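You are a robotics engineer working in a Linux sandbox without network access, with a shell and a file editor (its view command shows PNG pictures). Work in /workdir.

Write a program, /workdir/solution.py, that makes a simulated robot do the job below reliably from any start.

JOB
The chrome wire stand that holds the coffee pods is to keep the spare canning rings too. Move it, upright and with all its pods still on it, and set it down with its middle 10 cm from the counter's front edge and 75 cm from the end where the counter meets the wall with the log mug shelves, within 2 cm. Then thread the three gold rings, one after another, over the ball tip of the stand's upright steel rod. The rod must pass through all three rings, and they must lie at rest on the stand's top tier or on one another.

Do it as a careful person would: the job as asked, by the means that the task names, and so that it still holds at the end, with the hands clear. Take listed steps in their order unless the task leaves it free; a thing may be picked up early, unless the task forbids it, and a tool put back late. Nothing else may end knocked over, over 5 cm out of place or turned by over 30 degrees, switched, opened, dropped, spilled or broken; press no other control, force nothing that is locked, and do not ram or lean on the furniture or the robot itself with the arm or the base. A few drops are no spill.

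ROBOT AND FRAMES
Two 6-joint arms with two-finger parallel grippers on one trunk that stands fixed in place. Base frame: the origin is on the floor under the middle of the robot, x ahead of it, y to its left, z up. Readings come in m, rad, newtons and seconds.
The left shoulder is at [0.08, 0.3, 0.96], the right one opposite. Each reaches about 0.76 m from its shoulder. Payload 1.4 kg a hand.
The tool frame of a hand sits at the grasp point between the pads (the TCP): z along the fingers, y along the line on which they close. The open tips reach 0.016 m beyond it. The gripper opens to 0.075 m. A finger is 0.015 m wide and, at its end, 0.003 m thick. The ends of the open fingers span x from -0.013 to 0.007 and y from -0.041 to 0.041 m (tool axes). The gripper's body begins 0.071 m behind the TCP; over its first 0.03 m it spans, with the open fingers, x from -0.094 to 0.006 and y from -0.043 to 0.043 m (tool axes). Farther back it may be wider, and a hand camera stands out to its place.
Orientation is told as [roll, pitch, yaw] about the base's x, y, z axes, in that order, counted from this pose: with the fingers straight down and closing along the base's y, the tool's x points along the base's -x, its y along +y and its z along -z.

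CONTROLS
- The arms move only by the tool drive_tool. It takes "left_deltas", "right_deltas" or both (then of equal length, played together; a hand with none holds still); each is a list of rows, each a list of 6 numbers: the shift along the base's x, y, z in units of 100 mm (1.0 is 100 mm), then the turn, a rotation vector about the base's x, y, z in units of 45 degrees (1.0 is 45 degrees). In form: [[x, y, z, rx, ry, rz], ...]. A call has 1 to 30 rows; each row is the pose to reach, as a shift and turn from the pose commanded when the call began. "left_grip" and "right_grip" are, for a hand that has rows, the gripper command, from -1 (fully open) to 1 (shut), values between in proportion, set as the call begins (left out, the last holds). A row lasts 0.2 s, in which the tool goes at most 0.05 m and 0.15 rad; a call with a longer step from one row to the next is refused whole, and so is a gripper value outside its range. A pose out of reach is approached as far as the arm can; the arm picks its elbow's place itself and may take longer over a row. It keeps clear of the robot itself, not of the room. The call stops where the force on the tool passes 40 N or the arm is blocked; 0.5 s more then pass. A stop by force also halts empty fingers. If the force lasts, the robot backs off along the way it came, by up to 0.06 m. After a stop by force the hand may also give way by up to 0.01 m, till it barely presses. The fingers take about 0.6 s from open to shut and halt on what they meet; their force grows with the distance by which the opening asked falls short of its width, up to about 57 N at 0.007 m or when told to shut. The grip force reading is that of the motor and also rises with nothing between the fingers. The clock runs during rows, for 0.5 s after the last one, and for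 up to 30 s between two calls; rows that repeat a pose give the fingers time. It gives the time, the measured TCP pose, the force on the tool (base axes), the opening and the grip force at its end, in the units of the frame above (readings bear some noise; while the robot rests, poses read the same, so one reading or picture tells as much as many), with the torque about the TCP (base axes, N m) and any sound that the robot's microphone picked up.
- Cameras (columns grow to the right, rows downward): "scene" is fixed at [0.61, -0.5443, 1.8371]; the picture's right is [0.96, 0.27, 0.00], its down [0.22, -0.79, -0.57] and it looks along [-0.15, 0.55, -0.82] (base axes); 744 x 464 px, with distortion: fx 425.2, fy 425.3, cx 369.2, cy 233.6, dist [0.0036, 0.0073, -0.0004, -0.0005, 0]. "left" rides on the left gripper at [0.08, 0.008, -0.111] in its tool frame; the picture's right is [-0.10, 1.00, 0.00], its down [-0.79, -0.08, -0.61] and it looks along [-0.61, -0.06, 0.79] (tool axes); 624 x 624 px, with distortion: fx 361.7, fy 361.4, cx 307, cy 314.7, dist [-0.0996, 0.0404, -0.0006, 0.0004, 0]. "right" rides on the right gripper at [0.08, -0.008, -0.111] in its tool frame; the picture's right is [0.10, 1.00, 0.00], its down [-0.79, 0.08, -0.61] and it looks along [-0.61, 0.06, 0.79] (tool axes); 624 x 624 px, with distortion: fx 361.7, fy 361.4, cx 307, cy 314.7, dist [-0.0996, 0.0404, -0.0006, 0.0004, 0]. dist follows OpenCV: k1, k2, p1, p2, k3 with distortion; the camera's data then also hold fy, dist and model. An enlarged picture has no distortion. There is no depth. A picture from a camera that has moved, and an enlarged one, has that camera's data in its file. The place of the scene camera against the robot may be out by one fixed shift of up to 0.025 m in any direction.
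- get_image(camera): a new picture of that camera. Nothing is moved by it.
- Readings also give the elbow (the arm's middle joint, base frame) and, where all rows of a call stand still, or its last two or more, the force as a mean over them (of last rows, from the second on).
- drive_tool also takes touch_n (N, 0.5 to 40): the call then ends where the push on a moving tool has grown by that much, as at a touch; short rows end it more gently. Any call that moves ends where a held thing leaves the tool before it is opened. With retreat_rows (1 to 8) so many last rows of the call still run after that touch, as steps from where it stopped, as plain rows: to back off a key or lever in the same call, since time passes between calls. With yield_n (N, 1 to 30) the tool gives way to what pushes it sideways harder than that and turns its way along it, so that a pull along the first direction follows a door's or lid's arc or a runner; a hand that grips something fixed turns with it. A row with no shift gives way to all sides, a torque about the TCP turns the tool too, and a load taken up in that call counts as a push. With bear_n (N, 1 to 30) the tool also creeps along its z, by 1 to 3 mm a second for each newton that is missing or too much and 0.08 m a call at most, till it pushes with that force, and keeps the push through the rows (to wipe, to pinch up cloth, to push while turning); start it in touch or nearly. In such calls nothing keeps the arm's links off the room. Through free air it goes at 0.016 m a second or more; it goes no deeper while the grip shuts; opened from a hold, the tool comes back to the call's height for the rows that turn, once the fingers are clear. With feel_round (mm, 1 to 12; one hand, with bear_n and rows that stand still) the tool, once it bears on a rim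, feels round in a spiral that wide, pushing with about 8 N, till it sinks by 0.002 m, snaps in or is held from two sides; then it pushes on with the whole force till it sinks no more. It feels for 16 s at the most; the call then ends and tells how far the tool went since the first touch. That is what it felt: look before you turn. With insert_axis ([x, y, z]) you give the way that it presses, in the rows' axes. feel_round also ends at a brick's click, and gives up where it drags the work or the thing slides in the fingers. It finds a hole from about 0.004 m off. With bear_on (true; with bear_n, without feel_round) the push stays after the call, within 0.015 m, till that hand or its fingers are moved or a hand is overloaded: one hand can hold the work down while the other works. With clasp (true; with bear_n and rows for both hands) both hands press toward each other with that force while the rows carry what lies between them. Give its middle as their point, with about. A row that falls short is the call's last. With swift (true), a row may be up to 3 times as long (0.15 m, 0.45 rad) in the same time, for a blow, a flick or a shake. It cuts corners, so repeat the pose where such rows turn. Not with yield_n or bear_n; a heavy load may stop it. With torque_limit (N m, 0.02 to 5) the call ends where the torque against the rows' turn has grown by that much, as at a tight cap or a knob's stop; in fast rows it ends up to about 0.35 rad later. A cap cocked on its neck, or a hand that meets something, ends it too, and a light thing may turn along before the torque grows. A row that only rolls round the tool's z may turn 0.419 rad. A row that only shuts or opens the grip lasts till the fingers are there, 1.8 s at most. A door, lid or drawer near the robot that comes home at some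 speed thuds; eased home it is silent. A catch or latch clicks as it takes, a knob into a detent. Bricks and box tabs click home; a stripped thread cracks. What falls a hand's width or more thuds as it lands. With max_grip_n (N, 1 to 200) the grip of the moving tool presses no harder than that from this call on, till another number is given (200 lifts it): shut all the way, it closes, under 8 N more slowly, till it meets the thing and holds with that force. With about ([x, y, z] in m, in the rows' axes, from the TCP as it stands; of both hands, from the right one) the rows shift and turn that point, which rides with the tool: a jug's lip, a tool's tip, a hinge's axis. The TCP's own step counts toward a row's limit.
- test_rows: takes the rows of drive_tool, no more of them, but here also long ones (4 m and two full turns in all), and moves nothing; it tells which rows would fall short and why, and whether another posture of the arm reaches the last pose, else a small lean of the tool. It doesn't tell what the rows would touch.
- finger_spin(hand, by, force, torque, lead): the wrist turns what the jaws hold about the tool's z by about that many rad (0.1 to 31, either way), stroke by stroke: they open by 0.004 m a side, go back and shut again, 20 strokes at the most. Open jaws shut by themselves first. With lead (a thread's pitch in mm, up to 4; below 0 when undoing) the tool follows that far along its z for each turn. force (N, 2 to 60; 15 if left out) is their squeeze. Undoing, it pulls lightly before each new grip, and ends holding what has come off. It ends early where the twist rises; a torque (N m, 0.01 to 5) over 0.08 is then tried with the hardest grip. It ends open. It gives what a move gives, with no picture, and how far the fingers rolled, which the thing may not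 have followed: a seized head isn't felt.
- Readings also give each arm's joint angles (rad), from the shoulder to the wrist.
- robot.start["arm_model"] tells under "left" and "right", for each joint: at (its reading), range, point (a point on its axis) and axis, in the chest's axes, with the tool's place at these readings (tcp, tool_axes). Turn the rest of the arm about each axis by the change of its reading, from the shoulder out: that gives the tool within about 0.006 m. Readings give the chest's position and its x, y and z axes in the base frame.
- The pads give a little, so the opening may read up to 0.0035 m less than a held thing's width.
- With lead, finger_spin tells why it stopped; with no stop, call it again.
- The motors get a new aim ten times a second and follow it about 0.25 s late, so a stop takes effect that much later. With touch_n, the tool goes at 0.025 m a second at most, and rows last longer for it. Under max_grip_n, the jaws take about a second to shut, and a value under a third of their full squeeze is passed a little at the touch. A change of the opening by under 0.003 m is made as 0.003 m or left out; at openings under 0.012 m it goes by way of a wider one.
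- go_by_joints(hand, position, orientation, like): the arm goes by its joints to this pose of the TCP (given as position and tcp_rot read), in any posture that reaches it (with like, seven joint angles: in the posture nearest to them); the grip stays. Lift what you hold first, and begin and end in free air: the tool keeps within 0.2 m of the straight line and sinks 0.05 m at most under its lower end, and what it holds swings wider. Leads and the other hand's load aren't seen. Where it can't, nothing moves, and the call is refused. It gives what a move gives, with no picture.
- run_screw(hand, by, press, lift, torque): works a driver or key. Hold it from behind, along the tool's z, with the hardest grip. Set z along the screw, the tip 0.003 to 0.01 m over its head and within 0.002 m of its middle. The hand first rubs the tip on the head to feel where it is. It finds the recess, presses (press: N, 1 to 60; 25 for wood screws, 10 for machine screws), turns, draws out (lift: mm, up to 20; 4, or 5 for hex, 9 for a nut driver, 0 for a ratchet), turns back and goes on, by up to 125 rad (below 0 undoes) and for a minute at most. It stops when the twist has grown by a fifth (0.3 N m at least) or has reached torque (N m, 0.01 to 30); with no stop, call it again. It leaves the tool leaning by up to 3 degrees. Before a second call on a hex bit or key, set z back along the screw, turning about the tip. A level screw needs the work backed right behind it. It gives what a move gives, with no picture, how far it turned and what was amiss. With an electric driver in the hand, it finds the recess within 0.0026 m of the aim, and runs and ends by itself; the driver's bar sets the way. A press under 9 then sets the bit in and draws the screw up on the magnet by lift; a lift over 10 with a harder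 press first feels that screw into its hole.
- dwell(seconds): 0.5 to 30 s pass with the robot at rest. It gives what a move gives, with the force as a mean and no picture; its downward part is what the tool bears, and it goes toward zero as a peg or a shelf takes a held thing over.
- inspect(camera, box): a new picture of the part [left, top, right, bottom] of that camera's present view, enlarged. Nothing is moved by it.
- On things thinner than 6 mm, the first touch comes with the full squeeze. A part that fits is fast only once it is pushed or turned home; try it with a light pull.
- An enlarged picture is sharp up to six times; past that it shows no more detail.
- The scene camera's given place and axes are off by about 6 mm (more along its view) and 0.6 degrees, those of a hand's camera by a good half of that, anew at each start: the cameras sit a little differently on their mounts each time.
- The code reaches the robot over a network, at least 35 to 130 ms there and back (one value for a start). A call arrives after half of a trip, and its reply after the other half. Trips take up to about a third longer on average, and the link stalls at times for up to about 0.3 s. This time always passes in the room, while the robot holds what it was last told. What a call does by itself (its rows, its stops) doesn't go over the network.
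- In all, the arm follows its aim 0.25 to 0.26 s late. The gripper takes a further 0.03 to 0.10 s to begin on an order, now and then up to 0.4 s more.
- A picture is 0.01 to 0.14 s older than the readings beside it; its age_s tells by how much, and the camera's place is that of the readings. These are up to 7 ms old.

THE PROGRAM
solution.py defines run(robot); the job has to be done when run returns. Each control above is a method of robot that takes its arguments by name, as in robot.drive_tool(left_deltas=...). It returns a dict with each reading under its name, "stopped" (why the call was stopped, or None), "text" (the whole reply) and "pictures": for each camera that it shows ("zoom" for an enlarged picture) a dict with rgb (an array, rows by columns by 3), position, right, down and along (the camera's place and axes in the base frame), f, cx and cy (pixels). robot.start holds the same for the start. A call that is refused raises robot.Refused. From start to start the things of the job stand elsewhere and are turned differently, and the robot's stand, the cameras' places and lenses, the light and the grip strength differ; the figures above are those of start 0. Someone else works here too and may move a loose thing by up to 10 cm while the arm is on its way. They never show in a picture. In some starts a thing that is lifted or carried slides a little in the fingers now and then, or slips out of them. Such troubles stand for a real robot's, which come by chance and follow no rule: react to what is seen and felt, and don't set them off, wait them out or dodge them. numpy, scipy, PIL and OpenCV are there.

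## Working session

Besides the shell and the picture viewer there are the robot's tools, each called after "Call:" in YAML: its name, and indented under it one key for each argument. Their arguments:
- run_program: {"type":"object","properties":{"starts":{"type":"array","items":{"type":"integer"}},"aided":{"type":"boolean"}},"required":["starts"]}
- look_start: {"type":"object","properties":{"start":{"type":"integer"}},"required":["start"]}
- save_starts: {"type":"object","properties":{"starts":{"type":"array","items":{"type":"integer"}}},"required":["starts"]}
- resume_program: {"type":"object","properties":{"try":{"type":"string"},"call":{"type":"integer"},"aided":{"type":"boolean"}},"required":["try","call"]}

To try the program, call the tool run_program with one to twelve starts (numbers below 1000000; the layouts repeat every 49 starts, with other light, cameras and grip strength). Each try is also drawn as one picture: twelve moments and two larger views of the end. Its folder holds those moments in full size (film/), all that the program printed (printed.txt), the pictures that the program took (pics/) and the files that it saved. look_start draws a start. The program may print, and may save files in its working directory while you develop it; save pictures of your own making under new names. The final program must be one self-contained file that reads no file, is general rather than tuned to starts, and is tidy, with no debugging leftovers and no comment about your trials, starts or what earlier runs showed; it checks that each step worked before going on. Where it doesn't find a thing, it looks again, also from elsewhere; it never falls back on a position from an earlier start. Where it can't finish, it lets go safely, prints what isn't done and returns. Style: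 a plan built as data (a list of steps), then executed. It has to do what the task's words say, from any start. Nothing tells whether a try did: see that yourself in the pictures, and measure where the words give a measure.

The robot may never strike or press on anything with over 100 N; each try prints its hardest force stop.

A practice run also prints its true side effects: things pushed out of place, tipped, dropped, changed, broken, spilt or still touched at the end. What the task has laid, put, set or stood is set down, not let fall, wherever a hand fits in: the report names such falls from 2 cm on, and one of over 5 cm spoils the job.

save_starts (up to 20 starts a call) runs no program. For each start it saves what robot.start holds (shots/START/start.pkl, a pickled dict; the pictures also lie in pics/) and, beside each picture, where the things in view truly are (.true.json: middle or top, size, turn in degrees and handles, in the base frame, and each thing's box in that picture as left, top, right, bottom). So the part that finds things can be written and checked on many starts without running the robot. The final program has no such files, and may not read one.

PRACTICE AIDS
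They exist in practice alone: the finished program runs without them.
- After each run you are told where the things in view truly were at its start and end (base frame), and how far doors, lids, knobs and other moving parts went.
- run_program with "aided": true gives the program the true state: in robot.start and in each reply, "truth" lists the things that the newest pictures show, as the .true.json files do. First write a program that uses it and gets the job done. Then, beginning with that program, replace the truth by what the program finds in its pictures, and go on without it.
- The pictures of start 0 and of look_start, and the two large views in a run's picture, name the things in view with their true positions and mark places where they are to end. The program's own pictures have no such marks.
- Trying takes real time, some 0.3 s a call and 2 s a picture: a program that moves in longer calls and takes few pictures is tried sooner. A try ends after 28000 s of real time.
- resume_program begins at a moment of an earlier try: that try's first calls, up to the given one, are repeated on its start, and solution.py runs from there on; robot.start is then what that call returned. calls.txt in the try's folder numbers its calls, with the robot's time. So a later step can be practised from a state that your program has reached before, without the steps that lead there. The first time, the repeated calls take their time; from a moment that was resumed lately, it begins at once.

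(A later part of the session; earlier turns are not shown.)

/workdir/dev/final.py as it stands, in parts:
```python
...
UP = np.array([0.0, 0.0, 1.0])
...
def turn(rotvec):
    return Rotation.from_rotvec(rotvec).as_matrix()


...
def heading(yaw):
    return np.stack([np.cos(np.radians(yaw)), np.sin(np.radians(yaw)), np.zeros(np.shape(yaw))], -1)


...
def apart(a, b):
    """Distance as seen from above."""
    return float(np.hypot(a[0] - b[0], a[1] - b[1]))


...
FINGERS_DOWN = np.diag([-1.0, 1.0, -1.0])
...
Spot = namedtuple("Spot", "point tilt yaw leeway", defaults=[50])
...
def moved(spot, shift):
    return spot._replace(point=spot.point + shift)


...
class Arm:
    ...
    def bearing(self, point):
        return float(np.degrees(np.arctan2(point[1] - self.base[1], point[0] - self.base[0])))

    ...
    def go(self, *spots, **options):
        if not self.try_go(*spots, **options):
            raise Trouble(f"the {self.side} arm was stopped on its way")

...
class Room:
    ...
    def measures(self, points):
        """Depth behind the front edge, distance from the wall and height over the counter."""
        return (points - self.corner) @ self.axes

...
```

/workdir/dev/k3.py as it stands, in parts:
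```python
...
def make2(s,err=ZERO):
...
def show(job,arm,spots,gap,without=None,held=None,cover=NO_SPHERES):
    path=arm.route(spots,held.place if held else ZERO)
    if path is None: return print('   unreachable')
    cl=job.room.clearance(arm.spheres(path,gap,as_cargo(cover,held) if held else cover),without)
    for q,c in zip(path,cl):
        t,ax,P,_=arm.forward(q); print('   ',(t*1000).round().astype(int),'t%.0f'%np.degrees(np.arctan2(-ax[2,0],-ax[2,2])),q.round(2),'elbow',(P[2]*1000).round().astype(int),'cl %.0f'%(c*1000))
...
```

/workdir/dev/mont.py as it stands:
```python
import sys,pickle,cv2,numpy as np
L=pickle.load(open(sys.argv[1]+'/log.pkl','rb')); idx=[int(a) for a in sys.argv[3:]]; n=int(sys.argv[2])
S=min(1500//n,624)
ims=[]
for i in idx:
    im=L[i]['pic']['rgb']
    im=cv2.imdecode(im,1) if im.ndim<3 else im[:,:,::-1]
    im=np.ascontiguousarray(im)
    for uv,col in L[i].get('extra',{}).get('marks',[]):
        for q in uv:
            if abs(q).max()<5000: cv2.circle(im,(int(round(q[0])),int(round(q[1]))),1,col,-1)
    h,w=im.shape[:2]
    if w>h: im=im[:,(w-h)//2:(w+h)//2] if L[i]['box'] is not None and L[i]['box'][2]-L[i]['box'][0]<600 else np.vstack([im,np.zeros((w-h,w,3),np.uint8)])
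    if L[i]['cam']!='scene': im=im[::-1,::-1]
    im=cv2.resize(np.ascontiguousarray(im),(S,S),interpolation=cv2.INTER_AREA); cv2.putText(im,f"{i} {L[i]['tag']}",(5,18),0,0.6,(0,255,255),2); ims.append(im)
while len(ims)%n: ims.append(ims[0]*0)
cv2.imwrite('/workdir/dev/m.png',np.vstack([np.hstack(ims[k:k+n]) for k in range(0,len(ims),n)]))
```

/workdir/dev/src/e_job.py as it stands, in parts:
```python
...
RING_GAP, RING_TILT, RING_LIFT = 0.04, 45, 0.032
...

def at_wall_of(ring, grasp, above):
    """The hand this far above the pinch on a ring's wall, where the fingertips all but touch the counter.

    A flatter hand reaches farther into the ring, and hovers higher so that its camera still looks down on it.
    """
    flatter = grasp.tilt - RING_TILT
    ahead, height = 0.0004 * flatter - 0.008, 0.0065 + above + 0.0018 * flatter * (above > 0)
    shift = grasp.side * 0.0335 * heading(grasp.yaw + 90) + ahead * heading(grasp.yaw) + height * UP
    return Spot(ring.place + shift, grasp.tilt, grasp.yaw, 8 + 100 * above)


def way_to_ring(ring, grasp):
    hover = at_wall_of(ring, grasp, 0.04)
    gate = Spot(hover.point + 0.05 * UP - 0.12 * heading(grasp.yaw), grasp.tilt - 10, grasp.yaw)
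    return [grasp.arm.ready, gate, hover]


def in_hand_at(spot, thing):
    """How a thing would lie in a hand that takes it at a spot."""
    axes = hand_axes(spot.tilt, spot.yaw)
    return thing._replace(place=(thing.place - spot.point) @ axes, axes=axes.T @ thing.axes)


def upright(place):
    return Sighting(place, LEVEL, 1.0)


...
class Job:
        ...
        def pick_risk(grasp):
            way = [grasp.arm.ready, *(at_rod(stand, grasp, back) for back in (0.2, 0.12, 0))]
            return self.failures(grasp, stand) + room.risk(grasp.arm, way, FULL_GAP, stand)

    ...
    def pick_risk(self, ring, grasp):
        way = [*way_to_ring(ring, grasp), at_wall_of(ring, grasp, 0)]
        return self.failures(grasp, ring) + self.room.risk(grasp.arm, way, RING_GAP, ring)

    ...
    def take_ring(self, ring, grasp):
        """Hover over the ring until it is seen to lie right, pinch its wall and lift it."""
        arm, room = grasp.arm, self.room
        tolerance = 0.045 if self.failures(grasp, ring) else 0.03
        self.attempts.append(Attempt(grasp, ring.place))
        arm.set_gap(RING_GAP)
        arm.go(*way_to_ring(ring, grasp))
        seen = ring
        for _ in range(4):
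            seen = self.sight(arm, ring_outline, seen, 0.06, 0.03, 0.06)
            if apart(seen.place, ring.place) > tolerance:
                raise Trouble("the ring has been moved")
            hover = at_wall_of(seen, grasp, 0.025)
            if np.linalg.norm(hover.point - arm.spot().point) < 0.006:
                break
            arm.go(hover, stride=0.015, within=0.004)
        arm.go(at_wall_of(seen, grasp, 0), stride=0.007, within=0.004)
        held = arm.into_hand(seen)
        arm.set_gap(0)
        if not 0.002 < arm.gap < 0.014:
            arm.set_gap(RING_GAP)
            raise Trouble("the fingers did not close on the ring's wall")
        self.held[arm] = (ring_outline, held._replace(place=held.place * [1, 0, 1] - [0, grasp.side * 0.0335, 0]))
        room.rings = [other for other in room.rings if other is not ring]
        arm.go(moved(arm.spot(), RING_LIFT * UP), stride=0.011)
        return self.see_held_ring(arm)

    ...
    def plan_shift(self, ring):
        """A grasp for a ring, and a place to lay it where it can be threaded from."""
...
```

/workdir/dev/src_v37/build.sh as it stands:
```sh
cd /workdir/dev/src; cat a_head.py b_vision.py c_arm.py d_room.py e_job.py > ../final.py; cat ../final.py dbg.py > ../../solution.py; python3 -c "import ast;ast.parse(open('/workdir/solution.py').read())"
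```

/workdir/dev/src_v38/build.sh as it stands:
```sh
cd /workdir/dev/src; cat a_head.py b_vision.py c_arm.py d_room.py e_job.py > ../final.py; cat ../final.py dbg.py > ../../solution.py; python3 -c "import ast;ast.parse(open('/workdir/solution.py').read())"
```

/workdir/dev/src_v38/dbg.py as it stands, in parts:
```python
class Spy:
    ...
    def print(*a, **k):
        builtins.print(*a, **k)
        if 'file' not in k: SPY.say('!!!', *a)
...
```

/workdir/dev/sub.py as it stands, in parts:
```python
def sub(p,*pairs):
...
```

```bash
cd /workdir; python3 dev/mont.py runs/041_start232 3 71 80 89 98 107 125; for s in 36 85 183 330 379; do echo == $s; grep -n "t[67][0-9] y" -A3 runs/041_start$s/trace.txt | grep "take_ring\|ring_\|shift\|lay" | cut -c1-140 | head -40; done
```

```text
== 36
177-     ring_ 0.63 [ 606  254 1186] d[ 1 -1  0] lean[-12.9   1.3] err[2 8 7]
256-     ring_ 0.62 [ 603  252 1192] d[0 0 0] lean[-13.8   0.1] err[ 2 13  7]
257-     ring_ 0.62 [ 603  252 1192] d[0 0 0] lean[-13.8   0.1] err[ 2 13  7]
263-     ring_ 0.62 [ 604  253 1194] d[ 1 -1  0] lean[-15.5   0.3] err[-2  9  2]
293:[206] t=311.9 take_ring l n=29 [ 723    1 1019] t76 y-23 g40.0 F[-9  4 -1] m7/1  
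294-[207] PIC 88 left sight<take_ring 
295-     ring_ 0.00 [726  45 918] d[0 0 0] lean[0. 0.] err[1 3 0]
296-     ring_ 0.00 [726  45 918] d[0 0 0] lean[0. 0.] err[1 3 0]
347:[240] t=378.3 take_ring l n=28 [ 723    2 1020] t76 y-23 g40.0 F[-10   4  -1] m10/1  
348-[241] PIC 104 left sight<take_ring 
349-     ring_ 0.00 [726  45 918] d[0 0 0] lean[0. 0.] err[1 3 0]
350-     ring_ 0.00 [726  45 918] d[0 0 0] lean[0. 0.] err[1 3 0]
374:[257] t=413.0 take_ring l n=29 [ 726   -1 1013] t79 y-11 g40.0 F[-12   7  -2] m7/0  
375-[258] PIC 112 left sight<take_ring 
376-     ring_ 0.84 [728  49 933] d[ 2  4 15] lean[-0.5 -0.2] err[ 3  7 16]
377:[259] t=416.4 take_ring l n=12 [730   3 945] t74 y-11 g40.0 F[-9  5  0] m10/1  
378:[260] t=417.3 take_ring l n=2 [729   2 939] t74 y-11 g40.0 F[13 -8 -1] m5/0  
379:[261] t=418.7 take_ring l n=3 [730   0 942] t74 y-12 g8.0 F[ 5 -3  0] m3/0  
380:[262] t=420.1 take_ring l n=4 [729   0 963] t75 y-11 g7.6 F[ 3 -2 -2] m16/2  
381:[263] t=422.8 shift_ring l n=11 [681  83 964] t73 y-3 g7.6 F[ 6 -3 -1] m11/1  
382:[264] t=424.8 lay_ring l n=7 [680  82 940] t74 y-3 g7.5 F[ 1 -1  2] m12/1  
383:[265] t=426.1 lay_ring l n=3 [681  82 939] t74 y-3 g19.5 F[-1  0  1] m11/1  
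384:[266] t=428.8 lay_ring l n=10 [631  85 975] t74 y-3 g19.5 F[ 4 -3 -1] m8/1  
416-     ring_ 0.64 [ 603  254 1189] d[1 0 0] lean[-17.2   2.8] err[3 9 1]
== 85
145-     ring_ 0.60 [ 586  246 1191] d[1 0 0] lean[-14.4   1. ] err[-10  -4   3]
146-     ring_ 0.60 [ 586  246 1191] d[1 0 0] lean[-14.3   1. ] err[-10  -4   3]
196-     ring_ 0.60 [ 589  244 1193] d[0 0 0] lean[-14.3   0.4] err[-9 -1  5]
230:[160] t=206.6 take_ring l n=27 [ 714    8 1021] t73 y-24 g40.0 F[-9  4 -2] m6/0  
231-[161] PIC 70 left sight<take_ring 
232-     ring_ 0.51 [734  40 922] d[14  4  4] lean[4.2 1.8] err[ 9 -2  5]
233:[162] t=208.1 take_ring l n=3 [ 732   15 1010] t76 y-24 g40.0 F[-3  2  0] m9/0  
234-[163] PIC 71 left sight<take_ring 
235-     ring_ 0.64 [705  43 935] d[-36   0  17] lean[-3.3 -1.9] err[-20   1  18]
236-     ring_ 0.62 [724  44 917] d[-16   1   0] lean[-3.9 -1.3] err[-1  2  0]
237:[164] t=210.0 take_ring l n=4 [ 709   12 1001] t70 y-25 g40.0 F[13 -6  2] m10/1  
238:[165] t=210.9 take_ring l n=2 [ 711   14 1004] t70 y-24 g40.0 F[-4  2 -2] m3/0  
239-[166] PIC 72 left sight<take_ring 
240-     ring_ 0.74 [719  40 918] d[ 0 -2  0] lean[-1.  -0.6] err[-6 -2  1]
241:[167] t=212.2 take_ring l n=2 [ 709   10 1002] t71 y-24 g40.0 F[ 5 -1  0] m11/1  
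242:[168] t=213.2 take_ring l n=2 [ 709   10 1002] t71 y-24 g40.0 F[ 6 -3  0] m11/1  
243:[169] t=214.1 take_ring l n=2 [ 709    9 1003] t71 y-24 g40.0 F[-5  2 -2] m10/1  
244-[170] PIC 73 left sight<take_ring 
245-     ring_ 0.75 [717  38 918] d[-1 -2  1] lean[-0.1 -0.1] err[-8 -4  1]
246:[171] t=217.0 take_ring l n=10 [707   6 940] t71 y-25 g40.0 F[ 3 -1  2] m8/0  
247:[172] t=218.4 take_ring l n=3 [708   6 939] t71 y-25 g7.7 F[1 1 2] m7/1  
248:[173] t=219.7 take_ring l n=4 [707   8 963] t70 y-25 g3.8 F[ 2 -1 -1] m17/1  
249:[174] t=221.9 shift_ring l n=8 [668  90 964] t71 y-4 g3.8 F[ 6 -3 -1] m12/1  
250:[175] t=223.8 lay_ring l n=7 [670  87 947] t72 y-4 g3.8 F[-1  1  3] m18/2  
251:[176] t=225.2 lay_ring l n=3 [670  87 945] t72 y-4 g19.8 F[-2  1  2] m16/2  
252:[177] t=227.7 lay_ring l n=10 [620  91 982] t72 y-4 g19.8 F[ 8 -3 -1] m7/1  
288-     ring_ 0.64 [ 583  248 1194] d[-1  1  0] lean[-14.4   1.7] err[-10   2  -1]
== 183
146-     ring_ 0.58 [ 604  247 1190] d[-1  0  1] lean[-14.1   1.5] err[5 0 4]
231-     ring_ 0.62 [ 606  246 1197] d[ 1 -1  1] lean[-15.3   1.3] err[5 3 5]
265:[182] t=245.8 take_ring l n=27 [ 716    3 1015] t73 y-23 g39.9 F[0 0 0] m4/0  
266-[183] PIC 85 left sight<take_ring 
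267-     ring_ 0.55 [744  41 926] d[11  3  8] lean[ 1.1 -2.9] err[19 -1  9]
268:[184] t=247.4 take_ring l n=3 [ 725   -1 1011] t76 y-23 g39.9 F[-8  3  0] m8/0  
269:[185] t=248.4 take_ring l n=2 [ 726    1 1002] t75 y-23 g39.9 F[-10   4  -1] m6/1  
270-[186] PIC 86 left sight<take_ring 
271-     ring_ 0.72 [736  41 918] d[-9  3  1] lean[-2.2  2.2] err[11 -1  1]
272:[187] t=250.0 take_ring l n=3 [712   7 995] t70 y-23 g39.9 F[ 8 -5  2] m12/1  
273:[188] t=251.0 take_ring l n=2 [ 715    5 1010] t73 y-23 g39.9 F[-3  2 -3] m14/1  
274:[189] t=252.0 take_ring l n=2 [ 713    7 1001] t71 y-23 g39.9 F[ 5 -3  1] m3/0  
275-[190] PIC 87 left sight<take_ring 
276-     ring_ 0.73 [734  44 918] d[0 1 0] lean[0.2 0. ] err[9 2 1]
277:[191] t=255.1 take_ring l n=11 [715   7 938] t72 y-23 g39.9 F[ 1 -1  2] m9/1  
278:[192] t=256.7 take_ring l n=3 [716   5 948] t73 y-23 g5.0 F[0 0 2] m20/2  
279:[193] t=258.1 take_ring l n=4 [715   3 980] t73 y-23 g4.6 F[10 -4  0] m9/1  
280:[194] t=260.5 shift_ring l n=9 [668  82 963] t71 y-3 g4.6 F[ 2 -1  0] m12/1  
281:[195] t=262.5 lay_ring l n=7 [670  82 943] t73 y-3 g4.6 F[-1  0  2] m16/1  
282:[196] t=263.9 lay_ring l n=3 [670  81 940] t72 y-3 g19.8 F[-2  1  2] m12/1  
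283:[197] t=266.5 lay_ring l n=10 [620  84 975] t72 y-3 g19.8 F[ 4 -2  0] m9/1  
316-     ring_ 0.60 [ 600  250 1186] d[-3  1  1] lean[-11.4   2. ] err[5 8 0]
321-     ring_ 0.56 [ 605  248 1194] d[ 1 -1  1] lean[-12.5   1.7] err[6 1 0]
322-     ring_ 0.55 [ 605  248 1194] d[ 1 -1  1] lean[-12.5   1.6] err[6 1 0]
== 330
144-     ring_ 0.63 [ 604  249 1196] d[1 0 1] lean[-21.    1.3] err[4 3 4]
195-     ring_ 0.61 [ 604  251 1190] d[1 0 0] lean[-14.6   0.4] err[5 7 5]
229:[160] t=208.1 take_ring l n=27 [ 717    9 1023] t74 y-23 g40.0 F[-9  4 -2] m6/0  
230-[161] PIC 71 left sight<take_ring 
231-     ring_ 0.00 [733  44 918] d[0 0 0] lean[0. 0.] err[8 2 0]
232-     ring_ 0.43 [763  48 921] d[31  4  4] lean[2.3 3.7] err[38  6  4]
258:[178] t=241.0 take_ring l n=28 [ 723    4 1020] t78 y-11 g40.0 F[-15   7  -2] m6/0  
259-[179] PIC 80 left sight<take_ring 
260-     ring_ 0.00 [733  44 918] d[0 0 0] lean[0. 0.] err[8 2 0]
261-     ring_ 0.00 [733  44 918] d[0 0 0] lean[0. 0.] err[8 2 0]
287:[196] t=276.5 take_ring l n=27 [ 718    8 1023] t74 y-22 g40.0 F[ 2 -1  2] m8/1  
288-[197] PIC 89 left sight<take_ring 
289-     ring_ 0.00 [733  44 918] d[0 0 0] lean[0. 0.] err[8 2 0]
290-     ring_ 0.42 [763  50 923] d[30  6  6] lean[3.1 3.4] err[38  8  6]
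316:[214] t=311.7 take_ring l n=28 [ 722    7 1027] t79 y-10 g40.0 F[-1  1  2] m12/1  
317-[215] PIC 98 left sight<take_ring 
318-     ring_ 0.00 [733  44 918] d[0 0 0] lean[0. 0.] err[8 2 0]
319-     ring_ 0.00 [733  44 918] d[0 0 0] lean[0. 0.] err[8 2 0]
345:[232] t=347.2 take_ring l n=27 [ 717    9 1021] t74 y-22 g40.0 F[-7  3 -1] m6/0  
346-[233] PIC 107 left sight<take_ring 
347-     ring_ 0.55 [743  43 926] d[10  0  9] lean[ 0.4 -2.8] err[18  1  9]
348:[234] t=348.8 take_ring l n=3 [ 725    2 1011] t76 y-22 g40.0 F[-8  4 -1] m9/1  
349-[235] PIC 108 left sight<take_ring 
350-     ring_ 0.73 [731  43 919] d[-12   4   1] lean[-1.5  2. ] err[6 1 2]
351:[236] t=350.3 take_ring l n=3 [ 712   10 1000] t71 y-23 g40.0 F[ 6 -4 -1] m14/1  
352:[237] t=351.3 take_ring l n=2 [ 714    7 1017] t73 y-23 g40.0 F[ 0  0 -2] m14/1  
353:[238] t=352.2 take_ring l n=2 [ 712    9 1008] t72 y-23 g40.0 F[-2  1 -2] m10/1  
354-[239] PIC 109 left sight<take_ring 
355-     ring_ 0.73 [731  48 918] d[2 2 0] lean[0.1 0.3] err[6 6 1]
356:[240] t=355.3 take_ring l n=11 [714  12 943] t72 y-23 g40.0 F[ 2 -1  1] m8/0  
357:[241] t=356.9 take_ring l n=3 [715  12 943] t72 y-23 g4.0 F[ 0 -1  2] m8/0  
358:[242] t=358.3 take_ring l n=4 [714  12 968] t72 y-23 g4.0 F[ 3 -2 -3] m17/1  
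359:[243] t=360.4 shift_ring l n=8 [675  89 968] t72 y-3 g4.0 F[ 6 -4  0] m12/2  
360:[244] t=362.4 lay_ring l n=7 [674  87 941] t72 y-2 g4.0 F[ 1 -1  2] m9/1  
361:[245] t=363.8 lay_ring l n=3 [674  88 941] t72 y-2 g20.1 F[0 0 1] m8/1  
362:[246] t=366.3 lay_ring l n=10 [624  93 976] t72 y-3 g20.1 F[10 -3  0] m9/1  
395-     ring_ 0.60 [ 605  253 1191] d[1 0 1] lean[-13.1   2. ] err[ 6 11  0]
== 379
155-     ring_ 0.62 [ 575  271 1194] d[2 1 0] lean[-16.5   0.8] err[-22  22   7]
210-     ring_ 0.58 [ 577  270 1185] d[0 1 0] lean[-13.2   1.5] err[-23  25   7]
246:[172] t=221.3 take_ring l n=29 [ 722    4 1020] t75 y-23 g39.6 F[-8  3 -1] m7/1  
247-[173] PIC 76 left sight<take_ring 
248-     ring_ 0.00 [706  62 918] d[0 0 0] lean[0. 0.] err[-19  20   0]
249-     ring_ 0.43 [736  63 923] d[30  1  6] lean[1.9 3.1] err[11 21  6]
308:[210] t=292.4 take_ring l n=29 [ 721    4 1020] t75 y-23 g39.6 F[-9  4 -1] m8/1  
309-[211] PIC 96 left sight<take_ring 
310-     ring_ 0.00 [706  62 918] d[0 0 0] lean[0. 0.] err[-19  20   0]
311-     ring_ 0.45 [735  58 924] d[30 -4  7] lean[1.9 1.2] err[10 16  7]
339:[229] t=328.9 take_ring l n=29 [ 728    3 1010] t79 y-11 g39.6 F[ 4 -3  1] m3/1  
340-[230] PIC 106 left sight<take_ring 
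341-     ring_ 0.82 [705  67 931] d[-1  5 13] lean[-0.7 -0.4] err[-20  25  14]
342:[231] t=332.3 take_ring l n=12 [724   6 942] t73 y-11 g39.6 F[-5  2  2] m12/1  
343:[232] t=333.7 take_ring l n=3 [726   5 945] t74 y-11 g5.9 F[-2  0  1] m14/2  
344:[233] t=335.1 take_ring l n=4 [725   6 977] t74 y-11 g5.6 F[-15   8  -1] m5/1  
345:[234] t=337.8 shift_ring l n=11 [678  84 968] t72 y-3 g5.6 F[ 6 -3 -1] m11/2  
346:[235] t=339.8 lay_ring l n=7 [678  81 945] t74 y-3 g5.6 F[0 0 2] m13/1  
347:[236] t=341.2 lay_ring l n=3 [678  82 944] t74 y-3 g19.6 F[-2  0  2] m12/1  
348:[237] t=343.8 lay_ring l n=10 [629  85 979] t73 y-3 g19.6 F[2 0 0] m8/1  
381-     ring_ 0.54 [ 569  274 1196] d[-3  3  2] lean[-11.  -0.] err[-25  29   0]
382-     ring_ 0.56 [ 570  274 1196] d[-2  3  2] lean[-10.9  -0.5] err[-24  29   0]
```

View /workdir/dev/m.png

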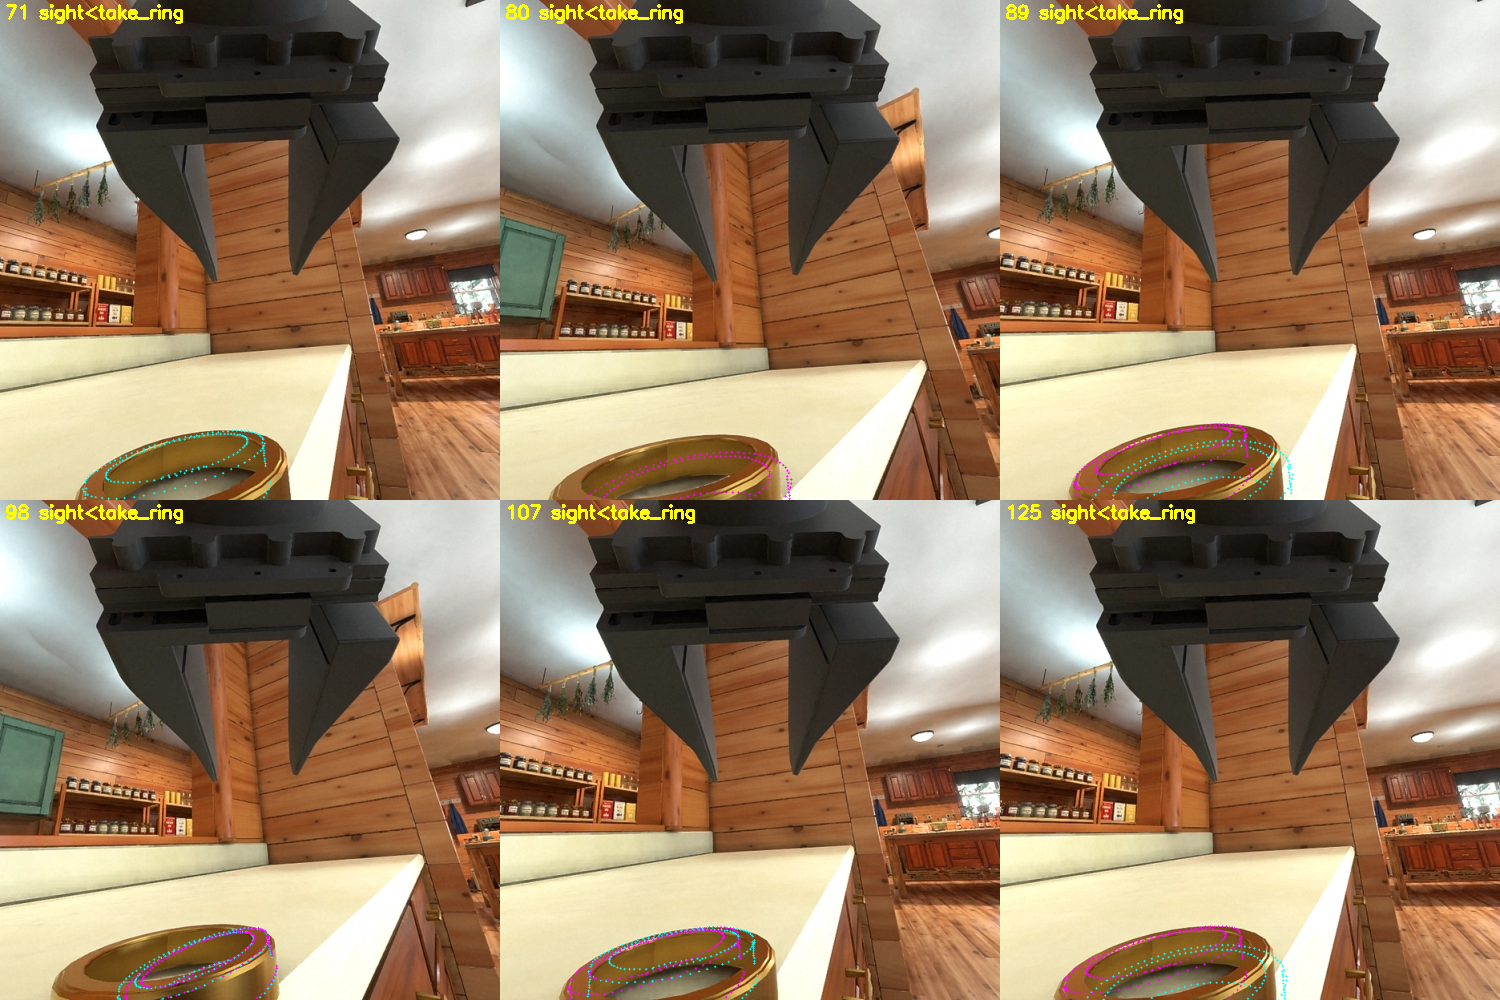

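```bash
cd /workdir/dev; python3 - <<'E'
from sub import sub
sub('e_job.py',
(('def at_wall_of(ring, grasp, above):','def in_hand_at('),'''def at_wall_of(ring, grasp, above):
    """The hand this far above the pinch on a ring's wall, where the fingertips all but touch the counter."""
    ahead = 0.0004 * (grasp.tilt - RING_TILT) - 0.008
    shift = grasp.side * 0.0335 * heading(grasp.yaw + 90) + ahead * heading(grasp.yaw) + (0.0065 + above) * UP
    return Spot(ring.place + shift, grasp.tilt, grasp.yaw, 8 + 100 * above)


def hover_at(ring, grasp, above):
    """Where the hand looks at a ring from. A flat hand's camera would miss it, so that stays back and steep."""
    flatter = grasp.tilt - RING_TILT
    spot = at_wall_of(ring, grasp, above + 0.001 * flatter)
    return moved(spot, -0.004 * flatter * heading(grasp.yaw))._replace(tilt=RING_TILT)


def way_to_ring(ring, grasp):
    hover = hover_at(ring, grasp, 0.04)
    gate = Spot(hover.point + 0.05 * UP - 0.12 * heading(grasp.yaw), RING_TILT - 10, grasp.yaw)
    return [grasp.arm.ready, gate, hover]


def way_down(ring, grasp):
    return [at_wall_of(ring, grasp, above) for above in (0.025, 0)]


'''),
('way = [*way_to_ring(ring, grasp), at_wall_of(ring, grasp, 0)]','way = way_to_ring(ring, grasp) + way_down(ring, grasp)'),
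('hover = at_wall_of(seen, grasp, 0.025)','hover = hover_at(seen, grasp, 0.025)'),
('arm.go(at_wall_of(seen, grasp, 0), stride=0.007, within=0.004)','arm.go(*way_down(seen, grasp), stride=0.007, within=0.004)'),
)
E
sh build.sh; cat > k5.py <<'E'
from k3 import *
job=make2(36); room=job.room; a=job.arms[0]
room.stand=upright(room.goal); ring=room.rings[2]; room.rings=[ring]
for b in job.arms: b.skew=FINGERS_DOWN.T@turn([0,np.radians(3),0])@FINGERS_DOWN; b.shift=np.array([-.005,0,-.012])
for d in (0,.01,.02,.03,-.02,-.04,-.06):
    r=upright(ring.place+d*heading(a.bearing(ring.place))); room.rings=[r]
    try: g,p=job.plan_shift(r); print(d,apart(a.base,r.place),g[1:],room.measures(p),job.pick_risk(r,g))
    except Trouble as t: print(d,t); continue
    if d==0: show(job,a,way_to_ring(r,g)[1:]+[hover_at(r,g,.025)]+way_down(r,g),RING_GAP,r)
E
python3 k5.py
```

```text
0 0.7176997143652768 (-1, -24.051266964378776, np.float64(68.99090574054134)) [0.06  0.89  0.007] 0.0
    [ 543   89 1039] t40 [ 0.41  0.57  0.96  0.91  1.57 -0.01] elbow [ 210  235 1182] cl 47
    [ 564   79 1029] t42 [ 0.41  0.65  0.9   0.86  1.57 -0.01] elbow [ 224  228 1171] cl 43
    [ 586   69 1019] t44 [ 0.41  0.73  0.82  0.83  1.57 -0.01] elbow [ 239  222 1157] cl 41
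    [ 608   60 1009] t46 [ 0.41  0.82  0.72  0.8   1.57 -0.01] elbow [ 256  214 1140] cl 44
    [630  50 999] t48 [ 0.41  0.94  0.56  0.8   1.57 -0.01] elbow [ 274  206 1116] cl 51
    [630  50 984] t48 [ 0.41  0.9   0.7   0.71  1.57 -0.01] elbow [ 268  209 1124] cl 51
    [648  42 980] t53 [ 0.41  0.9   0.77  0.55  1.56 -0.  ] elbow [ 268  209 1124] cl 56
    [665  34 975] t58 [ 0.41  0.92  0.81  0.41  1.56 -0.  ] elbow [ 271  208 1120] cl 62
    [683  26 970] t62 [ 0.41  0.95  0.83  0.27  1.56 -0.  ] elbow [ 276  205 1113] cl 53
    [700  19 965] t67 [ 0.41  1.    0.82  0.14  1.56 -0.  ] elbow [ 282  203 1102] cl 39
    [718  11 960] t72 [ 0.41  1.07  0.78  0.03  1.56 -0.  ] elbow [ 290  199 1087] cl 28
    [718  11 935] t72 [ 0.41  1.08  0.86 -0.05  1.56 -0.  ] elbow [ 292  198 1084] cl 27
0.01 0.7276997143652768 (-1, -24.051266964378772, np.float64(72.29090574054135)) [0.06  0.89  0.007] 0.01539286958938329
0.02 0.7376997143652768 (-1, -24.051266964378776, np.float64(75.59090574054134)) [0.06  0.89  0.007] 0.12430869277876933
0.03 0.7476997143652768 (-1, -24.051266964378776, np.float64(78.0)) [0.06  0.89  0.007] 0.3247247018837105
-0.02 0.6976997143652769 (-1, -24.051266964378776, np.float64(62.39090574054137)) [0.06  0.89  0.007] 0.0
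-0.04 0.6776997143652768 (-1, -24.05126696437878, np.float64(55.79090574054133)) [0.06  0.89  0.007] 0.0
-0.06 0.6576997143652769 (-1, -24.051266964378776, np.float64(49.19090574054135)) [0.06  0.89  0.007] 0.0
```

Call:
run_program:
  starts: [36,232,330,379,477,526]
  aided: true

```text
start 36: the program ran to its end; ended at 475 s after 311 calls; force stops 0; side effects: none; picture: runs/042_start36/film.png
truly, at the start (base frame, m): pod stand middle [0.272, 0.634, 1.035], turned 126.0 degrees; coffee counter top [1.219, -0.056, 0.91], turned -45.0 degrees; canning ring middle [0.38, 0.501, 0.917], turned 19.0 degrees; canning ring middle [0.469, 0.405, 0.917], turned -108.0 degrees; canning ring middle [0.725, 0.042, 0.917], turned 8.0 degrees; coffee pod middle [0.228, 0.638, 0.94], turned 128.0 degrees; coffee pod middle [0.267, 0.588, 0.94], turned 128.0 degrees; coffee pod middle [0.278, 0.678, 0.94], turned 127.0 degrees; coffee pod middle [0.317, 0.628, 0.94], turned 127.0 degrees; coffee cabinet left drawer middle [0.371, 0.643, 0.742], slid to 0.0 (shut 0.0, open 0.384); mug middle [0.211, 0.803, 1.345], turned 25.0 degrees
truly, at the end (base frame, m): pod stand middle [0.601, 0.248, 1.035], turned 62.0 degrees; coffee counter top [1.219, -0.056, 0.91], turned -45.0 degrees; canning ring middle [0.605, 0.247, 1.101], turned -3.0 degrees; canning ring middle [0.605, 0.247, 1.086], turned -114.0 degrees; canning ring middle [0.716, 0.082, 0.917], turned -30.0 degrees; coffee pod middle [0.558, 0.233, 0.94], turned 63.0 degrees; coffee pod middle [0.585, 0.29, 0.94], turned 64.0 degrees; coffee pod middle [0.615, 0.205, 0.94], turned 63.0 degrees
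truly, parts that move: coffee cabinet left drawer slides from 0 (shut) to 384 (open) mm: 0 at the start, 0 to 0 on the way, 0 at the end; coffee maker lid turns from 0 (shut) to 75 (open) degrees: 54.9 at the start, 54.9 to 54.9 on the way, 54.9 at the end; pendant light switch turns from -25 (shut) to 25 (open) degrees: 25 at the start, 25 to 25 on the way, 25 at the end; ceiling light switch turns from -25 (shut) to 25 (open) degrees: -25 at the start, -25 to -25 on the way, -25 at the end; coffee cabinet right drawer slides from 0 (shut) to 384 (open) mm: 0 at the start, 0 to 0 on the way, 0 at the end; sideboard left drawer slides from 0 (shut) to 384 (open) mm: 0 at the start, 0 to 0 on the way, 0 at the end
thread ring 3: the fingers did not close on the ring's wall
thread ring 3: the fingers did not close on the ring's wall
thread ring 3: the left hand cannot reach [0.73 0.02 0.92]
thread ring 3: the left hand cannot reach [0.69 0.09 0.92]
thread ring 3: the left hand cannot reach [0.69 0.09 0.92]
Not done: thread ring 3

start 232: the program ran to its end; ended at 347 s after 237 calls; force stops 0; side effects: none; picture: runs/042_start232/film.png
truly, at the start (base frame, m): pod stand middle [0.272, 0.634, 1.035], turned 126.0 degrees; coffee counter top [1.219, -0.056, 0.91], turned -45.0 degrees; canning ring middle [0.38, 0.501, 0.917], turned 19.0 degrees; canning ring middle [0.469, 0.405, 0.917], turned -108.0 degrees; canning ring middle [0.725, 0.042, 0.917], turned 8.0 degrees; coffee pod middle [0.228, 0.638, 0.94], turned 128.0 degrees; coffee pod middle [0.267, 0.588, 0.94], turned 127.0 degrees; coffee pod middle [0.278, 0.678, 0.94], turned 127.0 degrees; coffee pod middle [0.317, 0.628, 0.94], turned 127.0 degrees; coffee cabinet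 left drawer middle [0.371, 0.643, 0.742], slid to 0.0 (shut 0.0, open 0.384); mug middle [0.211, 0.803, 1.345], turned 25.0 degrees
truly, at the end (base frame, m): pod stand middle [0.598, 0.247, 1.035], turned 67.0 degrees; coffee counter top [1.219, -0.056, 0.91], turned -45.0 degrees; canning ring middle [0.603, 0.249, 1.101], turned -23.0 degrees; canning ring middle [0.597, 0.249, 1.086], turned -124.0 degrees; canning ring middle [0.601, 0.246, 1.116], turned 17.0 degrees; coffee pod middle [0.556, 0.227, 0.94], turned 68.0 degrees; coffee pod middle [0.579, 0.286, 0.94], turned 69.0 degrees; coffee pod middle [0.616, 0.204, 0.94], turned 68.0 degrees
truly, parts that move: coffee cabinet left drawer slides from 0 (shut) to 384 (open) mm: 0 at the start, 0 to 0 on the way, 0 at the end; coffee maker lid turns from 0 (shut) to 75 (open) degrees: 54.9 at the start, 54.9 to 54.9 on the way, 54.9 at the end; pendant light switch turns from -25 (shut) to 25 (open) degrees: 25 at the start, 25 to 25 on the way, 25 at the end; ceiling light switch turns from -25 (shut) to 25 (open) degrees: -25 at the start, -25 to -25 on the way, -25 at the end; pod coffee maker small cup button slides from 0 (shut) to 3 (open) mm: -0 at the start, -0 to -0 on the way, -0 at the end; pod coffee maker large cup button slides from 0 (shut) to 3 (open) mm: -0 at the start, -0 to -0 on the way, -0 at the end; coffee cabinet right drawer slides from 0 (shut) to 384 (open) mm: 0 at the start, 0 to 0 on the way, 0 at the end; sideboard left drawer slides from 0 (shut) to 384 (open) mm: 0 at the start, 0 to 0 on the way, 0 at the end
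thread ring 1: the ring has been moved
Done: the stand is at its new place with the three rings on its rod.

start 330: the program ran to its end; ended at 283 s after 216 calls; force stops 0; side effects: none; picture: runs/042_start330/film.png
truly, at the start (base frame, m): pod stand middle [0.272, 0.634, 1.035], turned 126.0 degrees; coffee counter top [1.219, -0.056, 0.91], turned -45.0 degrees; canning ring middle [0.38, 0.501, 0.917], turned 19.0 degrees; canning ring middle [0.469, 0.405, 0.917], turned -108.0 degrees; canning ring middle [0.725, 0.042, 0.917], turned 8.0 degrees; coffee pod middle [0.228, 0.638, 0.94], turned 128.0 degrees; coffee pod middle [0.267, 0.588, 0.94], turned 127.0 degrees; coffee pod middle [0.278, 0.678, 0.94], turned 127.0 degrees; coffee pod middle [0.317, 0.628, 0.94], turned 127.0 degrees; back door lever middle [-0.165, 0.657, 0.98], turned to -0.0 degrees (shut 0.0, open 45.0); coffee cabinet left drawer middle [0.371, 0.643, 0.742], slid to 0.0 (shut 0.0, open 0.384); mug middle [0.211, 0.803, 1.345], turned 25.0 degrees
truly, at the end (base frame, m): pod stand middle [0.594, 0.248, 1.035], turned 63.0 degrees; coffee counter top [1.219, -0.056, 0.91], turned -45.0 degrees; canning ring middle [0.6, 0.248, 1.101], turned -23.0 degrees; canning ring middle [0.596, 0.248, 1.086], turned -126.0 degrees; canning ring middle [0.598, 0.249, 1.116], turned 14.0 degrees; coffee pod middle [0.55, 0.231, 0.94], turned 64.0 degrees; coffee pod middle [0.577, 0.289, 0.94], turned 65.0 degrees; coffee pod middle [0.608, 0.205, 0.94], turned 64.0 degrees; coffee pod middle [0.635, 0.263, 0.94], turned 64.0 degrees
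truly, parts that move: back door lever turns from 0 (shut) to 45 (open) degrees: -0 at the start, -0 to -0 on the way, -0 at the end; coffee cabinet left drawer slides from 0 (shut) to 384 (open) mm: 0 at the start, 0 to 0 on the way, 0 at the end; coffee maker lid turns from 0 (shut) to 75 (open) degrees: 54.9 at the start, 54.9 to 54.9 on the way, 54.9 at the end; pendant light switch turns from -25 (shut) to 25 (open) degrees: 25 at the start, 25 to 25 on the way, 25 at the end; ceiling light switch turns from -25 (shut) to 25 (open) degrees: -25 at the start, -25 to -25 on the way, -25 at the end; pod coffee maker small cup button slides from 0 (shut) to 3 (open) mm: -0 at the start, -0 to -0 on the way, -0 at the end; pod coffee maker large cup button slides from 0 (shut) to 3 (open) mm: -0 at the start, -0 to -0 on the way, -0 at the end; coffee cabinet right drawer slides from 0 (shut) to 384 (open) mm: 0 at the start, 0 to 0 on the way, 0 at the end
Done: the stand is at its new place with the three rings on its rod.

start 379: the program ran to its end; ended at 325 s after 246 calls; force stops 0; side effects: none; picture: runs/042_start379/film.png
truly, at the start (base frame, m): pod stand middle [0.268, 0.637, 1.035], turned 124.0 degrees; coffee counter top [1.219, -0.056, 0.91], turned -45.0 degrees; canning ring middle [0.38, 0.501, 0.917], turned 19.0 degrees; canning ring middle [0.469, 0.405, 0.917], turned -108.0 degrees; canning ring middle [0.725, 0.042, 0.917], turned 8.0 degrees; coffee pod middle [0.224, 0.643, 0.94], turned 126.0 degrees; coffee pod middle [0.264, 0.59, 0.94], turned 126.0 degrees; coffee pod middle [0.277, 0.68, 0.94], turned 126.0 degrees; coffee pod middle [0.314, 0.628, 0.94], turned 125.0 degrees; back door lever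 middle [-0.165, 0.657, 0.98], turned to -0.0 degrees (shut 0.0, open 45.0); coffee cabinet left drawer middle [0.371, 0.643, 0.742], slid to 0.0 (shut 0.0, open 0.384); mug middle [0.211, 0.803, 1.345], turned 25.0 degrees
truly, at the end (base frame, m): pod stand middle [0.597, 0.245, 1.035], turned 67.0 degrees; coffee counter top [1.219, -0.056, 0.91], turned -45.0 degrees; canning ring middle [0.605, 0.247, 1.101], turned -14.0 degrees; canning ring middle [0.601, 0.246, 1.086], turned -115.0 degrees; canning ring middle [0.607, 0.248, 1.116], turned 14.0 degrees; coffee pod middle [0.561, 0.22, 0.94], turned 76.0 degrees; coffee pod middle [0.579, 0.283, 0.94], turned 72.0 degrees; coffee pod middle [0.621, 0.204, 0.94], turned 75.0 degrees
truly, parts that move: back door lever turns from 0 (shut) to 45 (open) degrees: -0 at the start, -0 to -0 on the way, -0 at the end; coffee cabinet left drawer slides from 0 (shut) to 384 (open) mm: 0 at the start, 0 to 0 on the way, 0 at the end; coffee maker lid turns from 0 (shut) to 75 (open) degrees: 54.9 at the start, 54.9 to 54.9 on the way, 54.9 at the end; pendant light switch turns from -25 (shut) to 25 (open) degrees: 25 at the start, 25 to 25 on the way, 25 at the end; ceiling light switch turns from -25 (shut) to 25 (open) degrees: -25 at the start, -25 to -25 on the way, -25 at the end; pod coffee maker small cup button slides from 0 (shut) to 3 (open) mm: -0 at the start, -0 to -0 on the way, -0 at the end; pod coffee maker large cup button slides from 0 (shut) to 3 (open) mm: -0 at the start, -0 to -0 on the way, -0 at the end; coffee cabinet right drawer slides from 0 (shut) to 384 (open) mm: 0 at the start, 0 to 0 on the way, 0 at the end
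thread ring 1: the ring has been moved
Done: the stand is at its new place with the three rings on its rod.

start 477: the program ran to its end; ended at 280 s after 208 calls; force stops 0; side effects: none; picture: runs/042_start477/film.png
truly, at the start (base frame, m): pod stand middle [0.271, 0.635, 1.035], turned 126.0 degrees; coffee counter top [1.219, -0.056, 0.91], turned -45.0 degrees; canning ring middle [0.38, 0.501, 0.917], turned 19.0 degrees; canning ring middle [0.469, 0.405, 0.917], turned -108.0 degrees; canning ring middle [0.725, 0.042, 0.917], turned 8.0 degrees; coffee pod middle [0.228, 0.638, 0.94], turned 128.0 degrees; coffee pod middle [0.268, 0.588, 0.94], turned 127.0 degrees; coffee pod middle [0.278, 0.678, 0.94], turned 127.0 degrees; coffee pod middle [0.317, 0.628, 0.94], turned 127.0 degrees; back door lever middle [-0.165, 0.657, 0.98], turned to -0.0 degrees (shut 0.0, open 45.0); coffee cabinet left drawer middle [0.371, 0.643, 0.742], slid to 0.0 (shut 0.0, open 0.384); mug middle [0.211, 0.803, 1.345], turned 25.0 degrees
truly, at the end (base frame, m): pod stand middle [0.596, 0.247, 1.035], turned 62.0 degrees; coffee counter top [1.219, -0.056, 0.91], turned -45.0 degrees; canning ring middle [0.598, 0.248, 1.101], turned -20.0 degrees; canning ring middle [0.597, 0.248, 1.086], turned -127.0 degrees; canning ring middle [0.598, 0.249, 1.116], turned 9.0 degrees; coffee pod middle [0.552, 0.23, 0.94], turned 64.0 degrees; coffee pod middle [0.579, 0.288, 0.94], turned 65.0 degrees; coffee pod middle [0.61, 0.204, 0.94], turned 63.0 degrees; coffee pod middle [0.637, 0.261, 0.94], turned 63.0 degrees
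truly, parts that move: back door lever turns from 0 (shut) to 45 (open) degrees: -0 at the start, -0 to -0 on the way, -0 at the end; coffee cabinet left drawer slides from 0 (shut) to 384 (open) mm: 0 at the start, 0 to 0 on the way, 0 at the end; coffee maker lid turns from 0 (shut) to 75 (open) degrees: 54.9 at the start, 54.9 to 54.9 on the way, 54.9 at the end; pendant light switch turns from -25 (shut) to 25 (open) degrees: 25 at the start, 25 to 25 on the way, 25 at the end; ceiling light switch turns from -25 (shut) to 25 (open) degrees: -25 at the start, -25 to -25 on the way, -25 at the end; pod coffee maker small cup button slides from 0 (shut) to 3 (open) mm: -0 at the start, -0 to -0 on the way, -0 at the end; pod coffee maker large cup button slides from 0 (shut) to 3 (open) mm: -0 at the start, -0 to -0 on the way, -0 at the end; coffee cabinet right drawer slides from 0 (shut) to 384 (open) mm: 0 at the start, 0 to 0 on the way, 0 at the end
Done: the stand is at its new place with the three rings on its rod.

start 526: the program ran to its end; ended at 293 s after 219 calls; force stops 0; side effects: none; picture: runs/042_start526/film.png
truly, at the start (base frame, m): pod stand middle [0.272, 0.634, 1.035], turned 126.0 degrees; coffee counter top [1.219, -0.056, 0.91], turned -45.0 degrees; canning ring middle [0.38, 0.501, 0.917], turned 19.0 degrees; canning ring middle [0.469, 0.405, 0.917], turned -108.0 degrees; canning ring middle [0.725, 0.042, 0.917], turned 8.0 degrees; coffee pod middle [0.228, 0.638, 0.94], turned 128.0 degrees; coffee pod middle [0.268, 0.588, 0.94], turned 128.0 degrees; coffee pod middle [0.278, 0.678, 0.94], turned 127.0 degrees; coffee pod middle [0.317, 0.628, 0.94], turned 127.0 degrees; coffee cabinet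 left drawer middle [0.371, 0.643, 0.742], slid to 0.0 (shut 0.0, open 0.384); mug middle [0.211, 0.803, 1.345], turned 25.0 degrees
truly, at the end (base frame, m): pod stand middle [0.598, 0.248, 1.035], turned 63.0 degrees; coffee counter top [1.219, -0.056, 0.91], turned -45.0 degrees; canning ring middle [0.604, 0.247, 1.101], turned -19.0 degrees; canning ring middle [0.599, 0.247, 1.086], turned -127.0 degrees; canning ring middle [0.606, 0.249, 1.116], turned 10.0 degrees; coffee pod middle [0.555, 0.23, 0.94], turned 65.0 degrees; coffee pod middle [0.581, 0.289, 0.94], turned 65.0 degrees; coffee pod middle [0.613, 0.205, 0.94], turned 64.0 degrees
truly, parts that move: coffee cabinet left drawer slides from 0 (shut) to 384 (open) mm: 0 at the start, 0 to 0 on the way, 0 at the end; coffee maker lid turns from 0 (shut) to 75 (open) degrees: 54.9 at the start, 54.9 to 54.9 on the way, 54.9 at the end; pendant light switch turns from -25 (shut) to 25 (open) degrees: 25 at the start, 25 to 25 on the way, 25 at the end; ceiling light switch turns from -25 (shut) to 25 (open) degrees: -25 at the start, -25 to -25 on the way, -25 at the end; pod coffee maker small cup button slides from 0 (shut) to 3 (open) mm: -0 at the start, -0 to -0 on the way, -0 at the end; pod coffee maker large cup button slides from 0 (shut) to 3 (open) mm: -0 at the start, -0 to -0 on the way, -0 at the end; coffee cabinet right drawer slides from 0 (shut) to 384 (open) mm: 0 at the start, 0 to 0 on the way, 0 at the end; sideboard left drawer slides from 0 (shut) to 384 (open) mm: 0 at the start, 0 to 0 on the way, 0 at the end
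Done: the stand is at its new place with the three rings on its rod.
```

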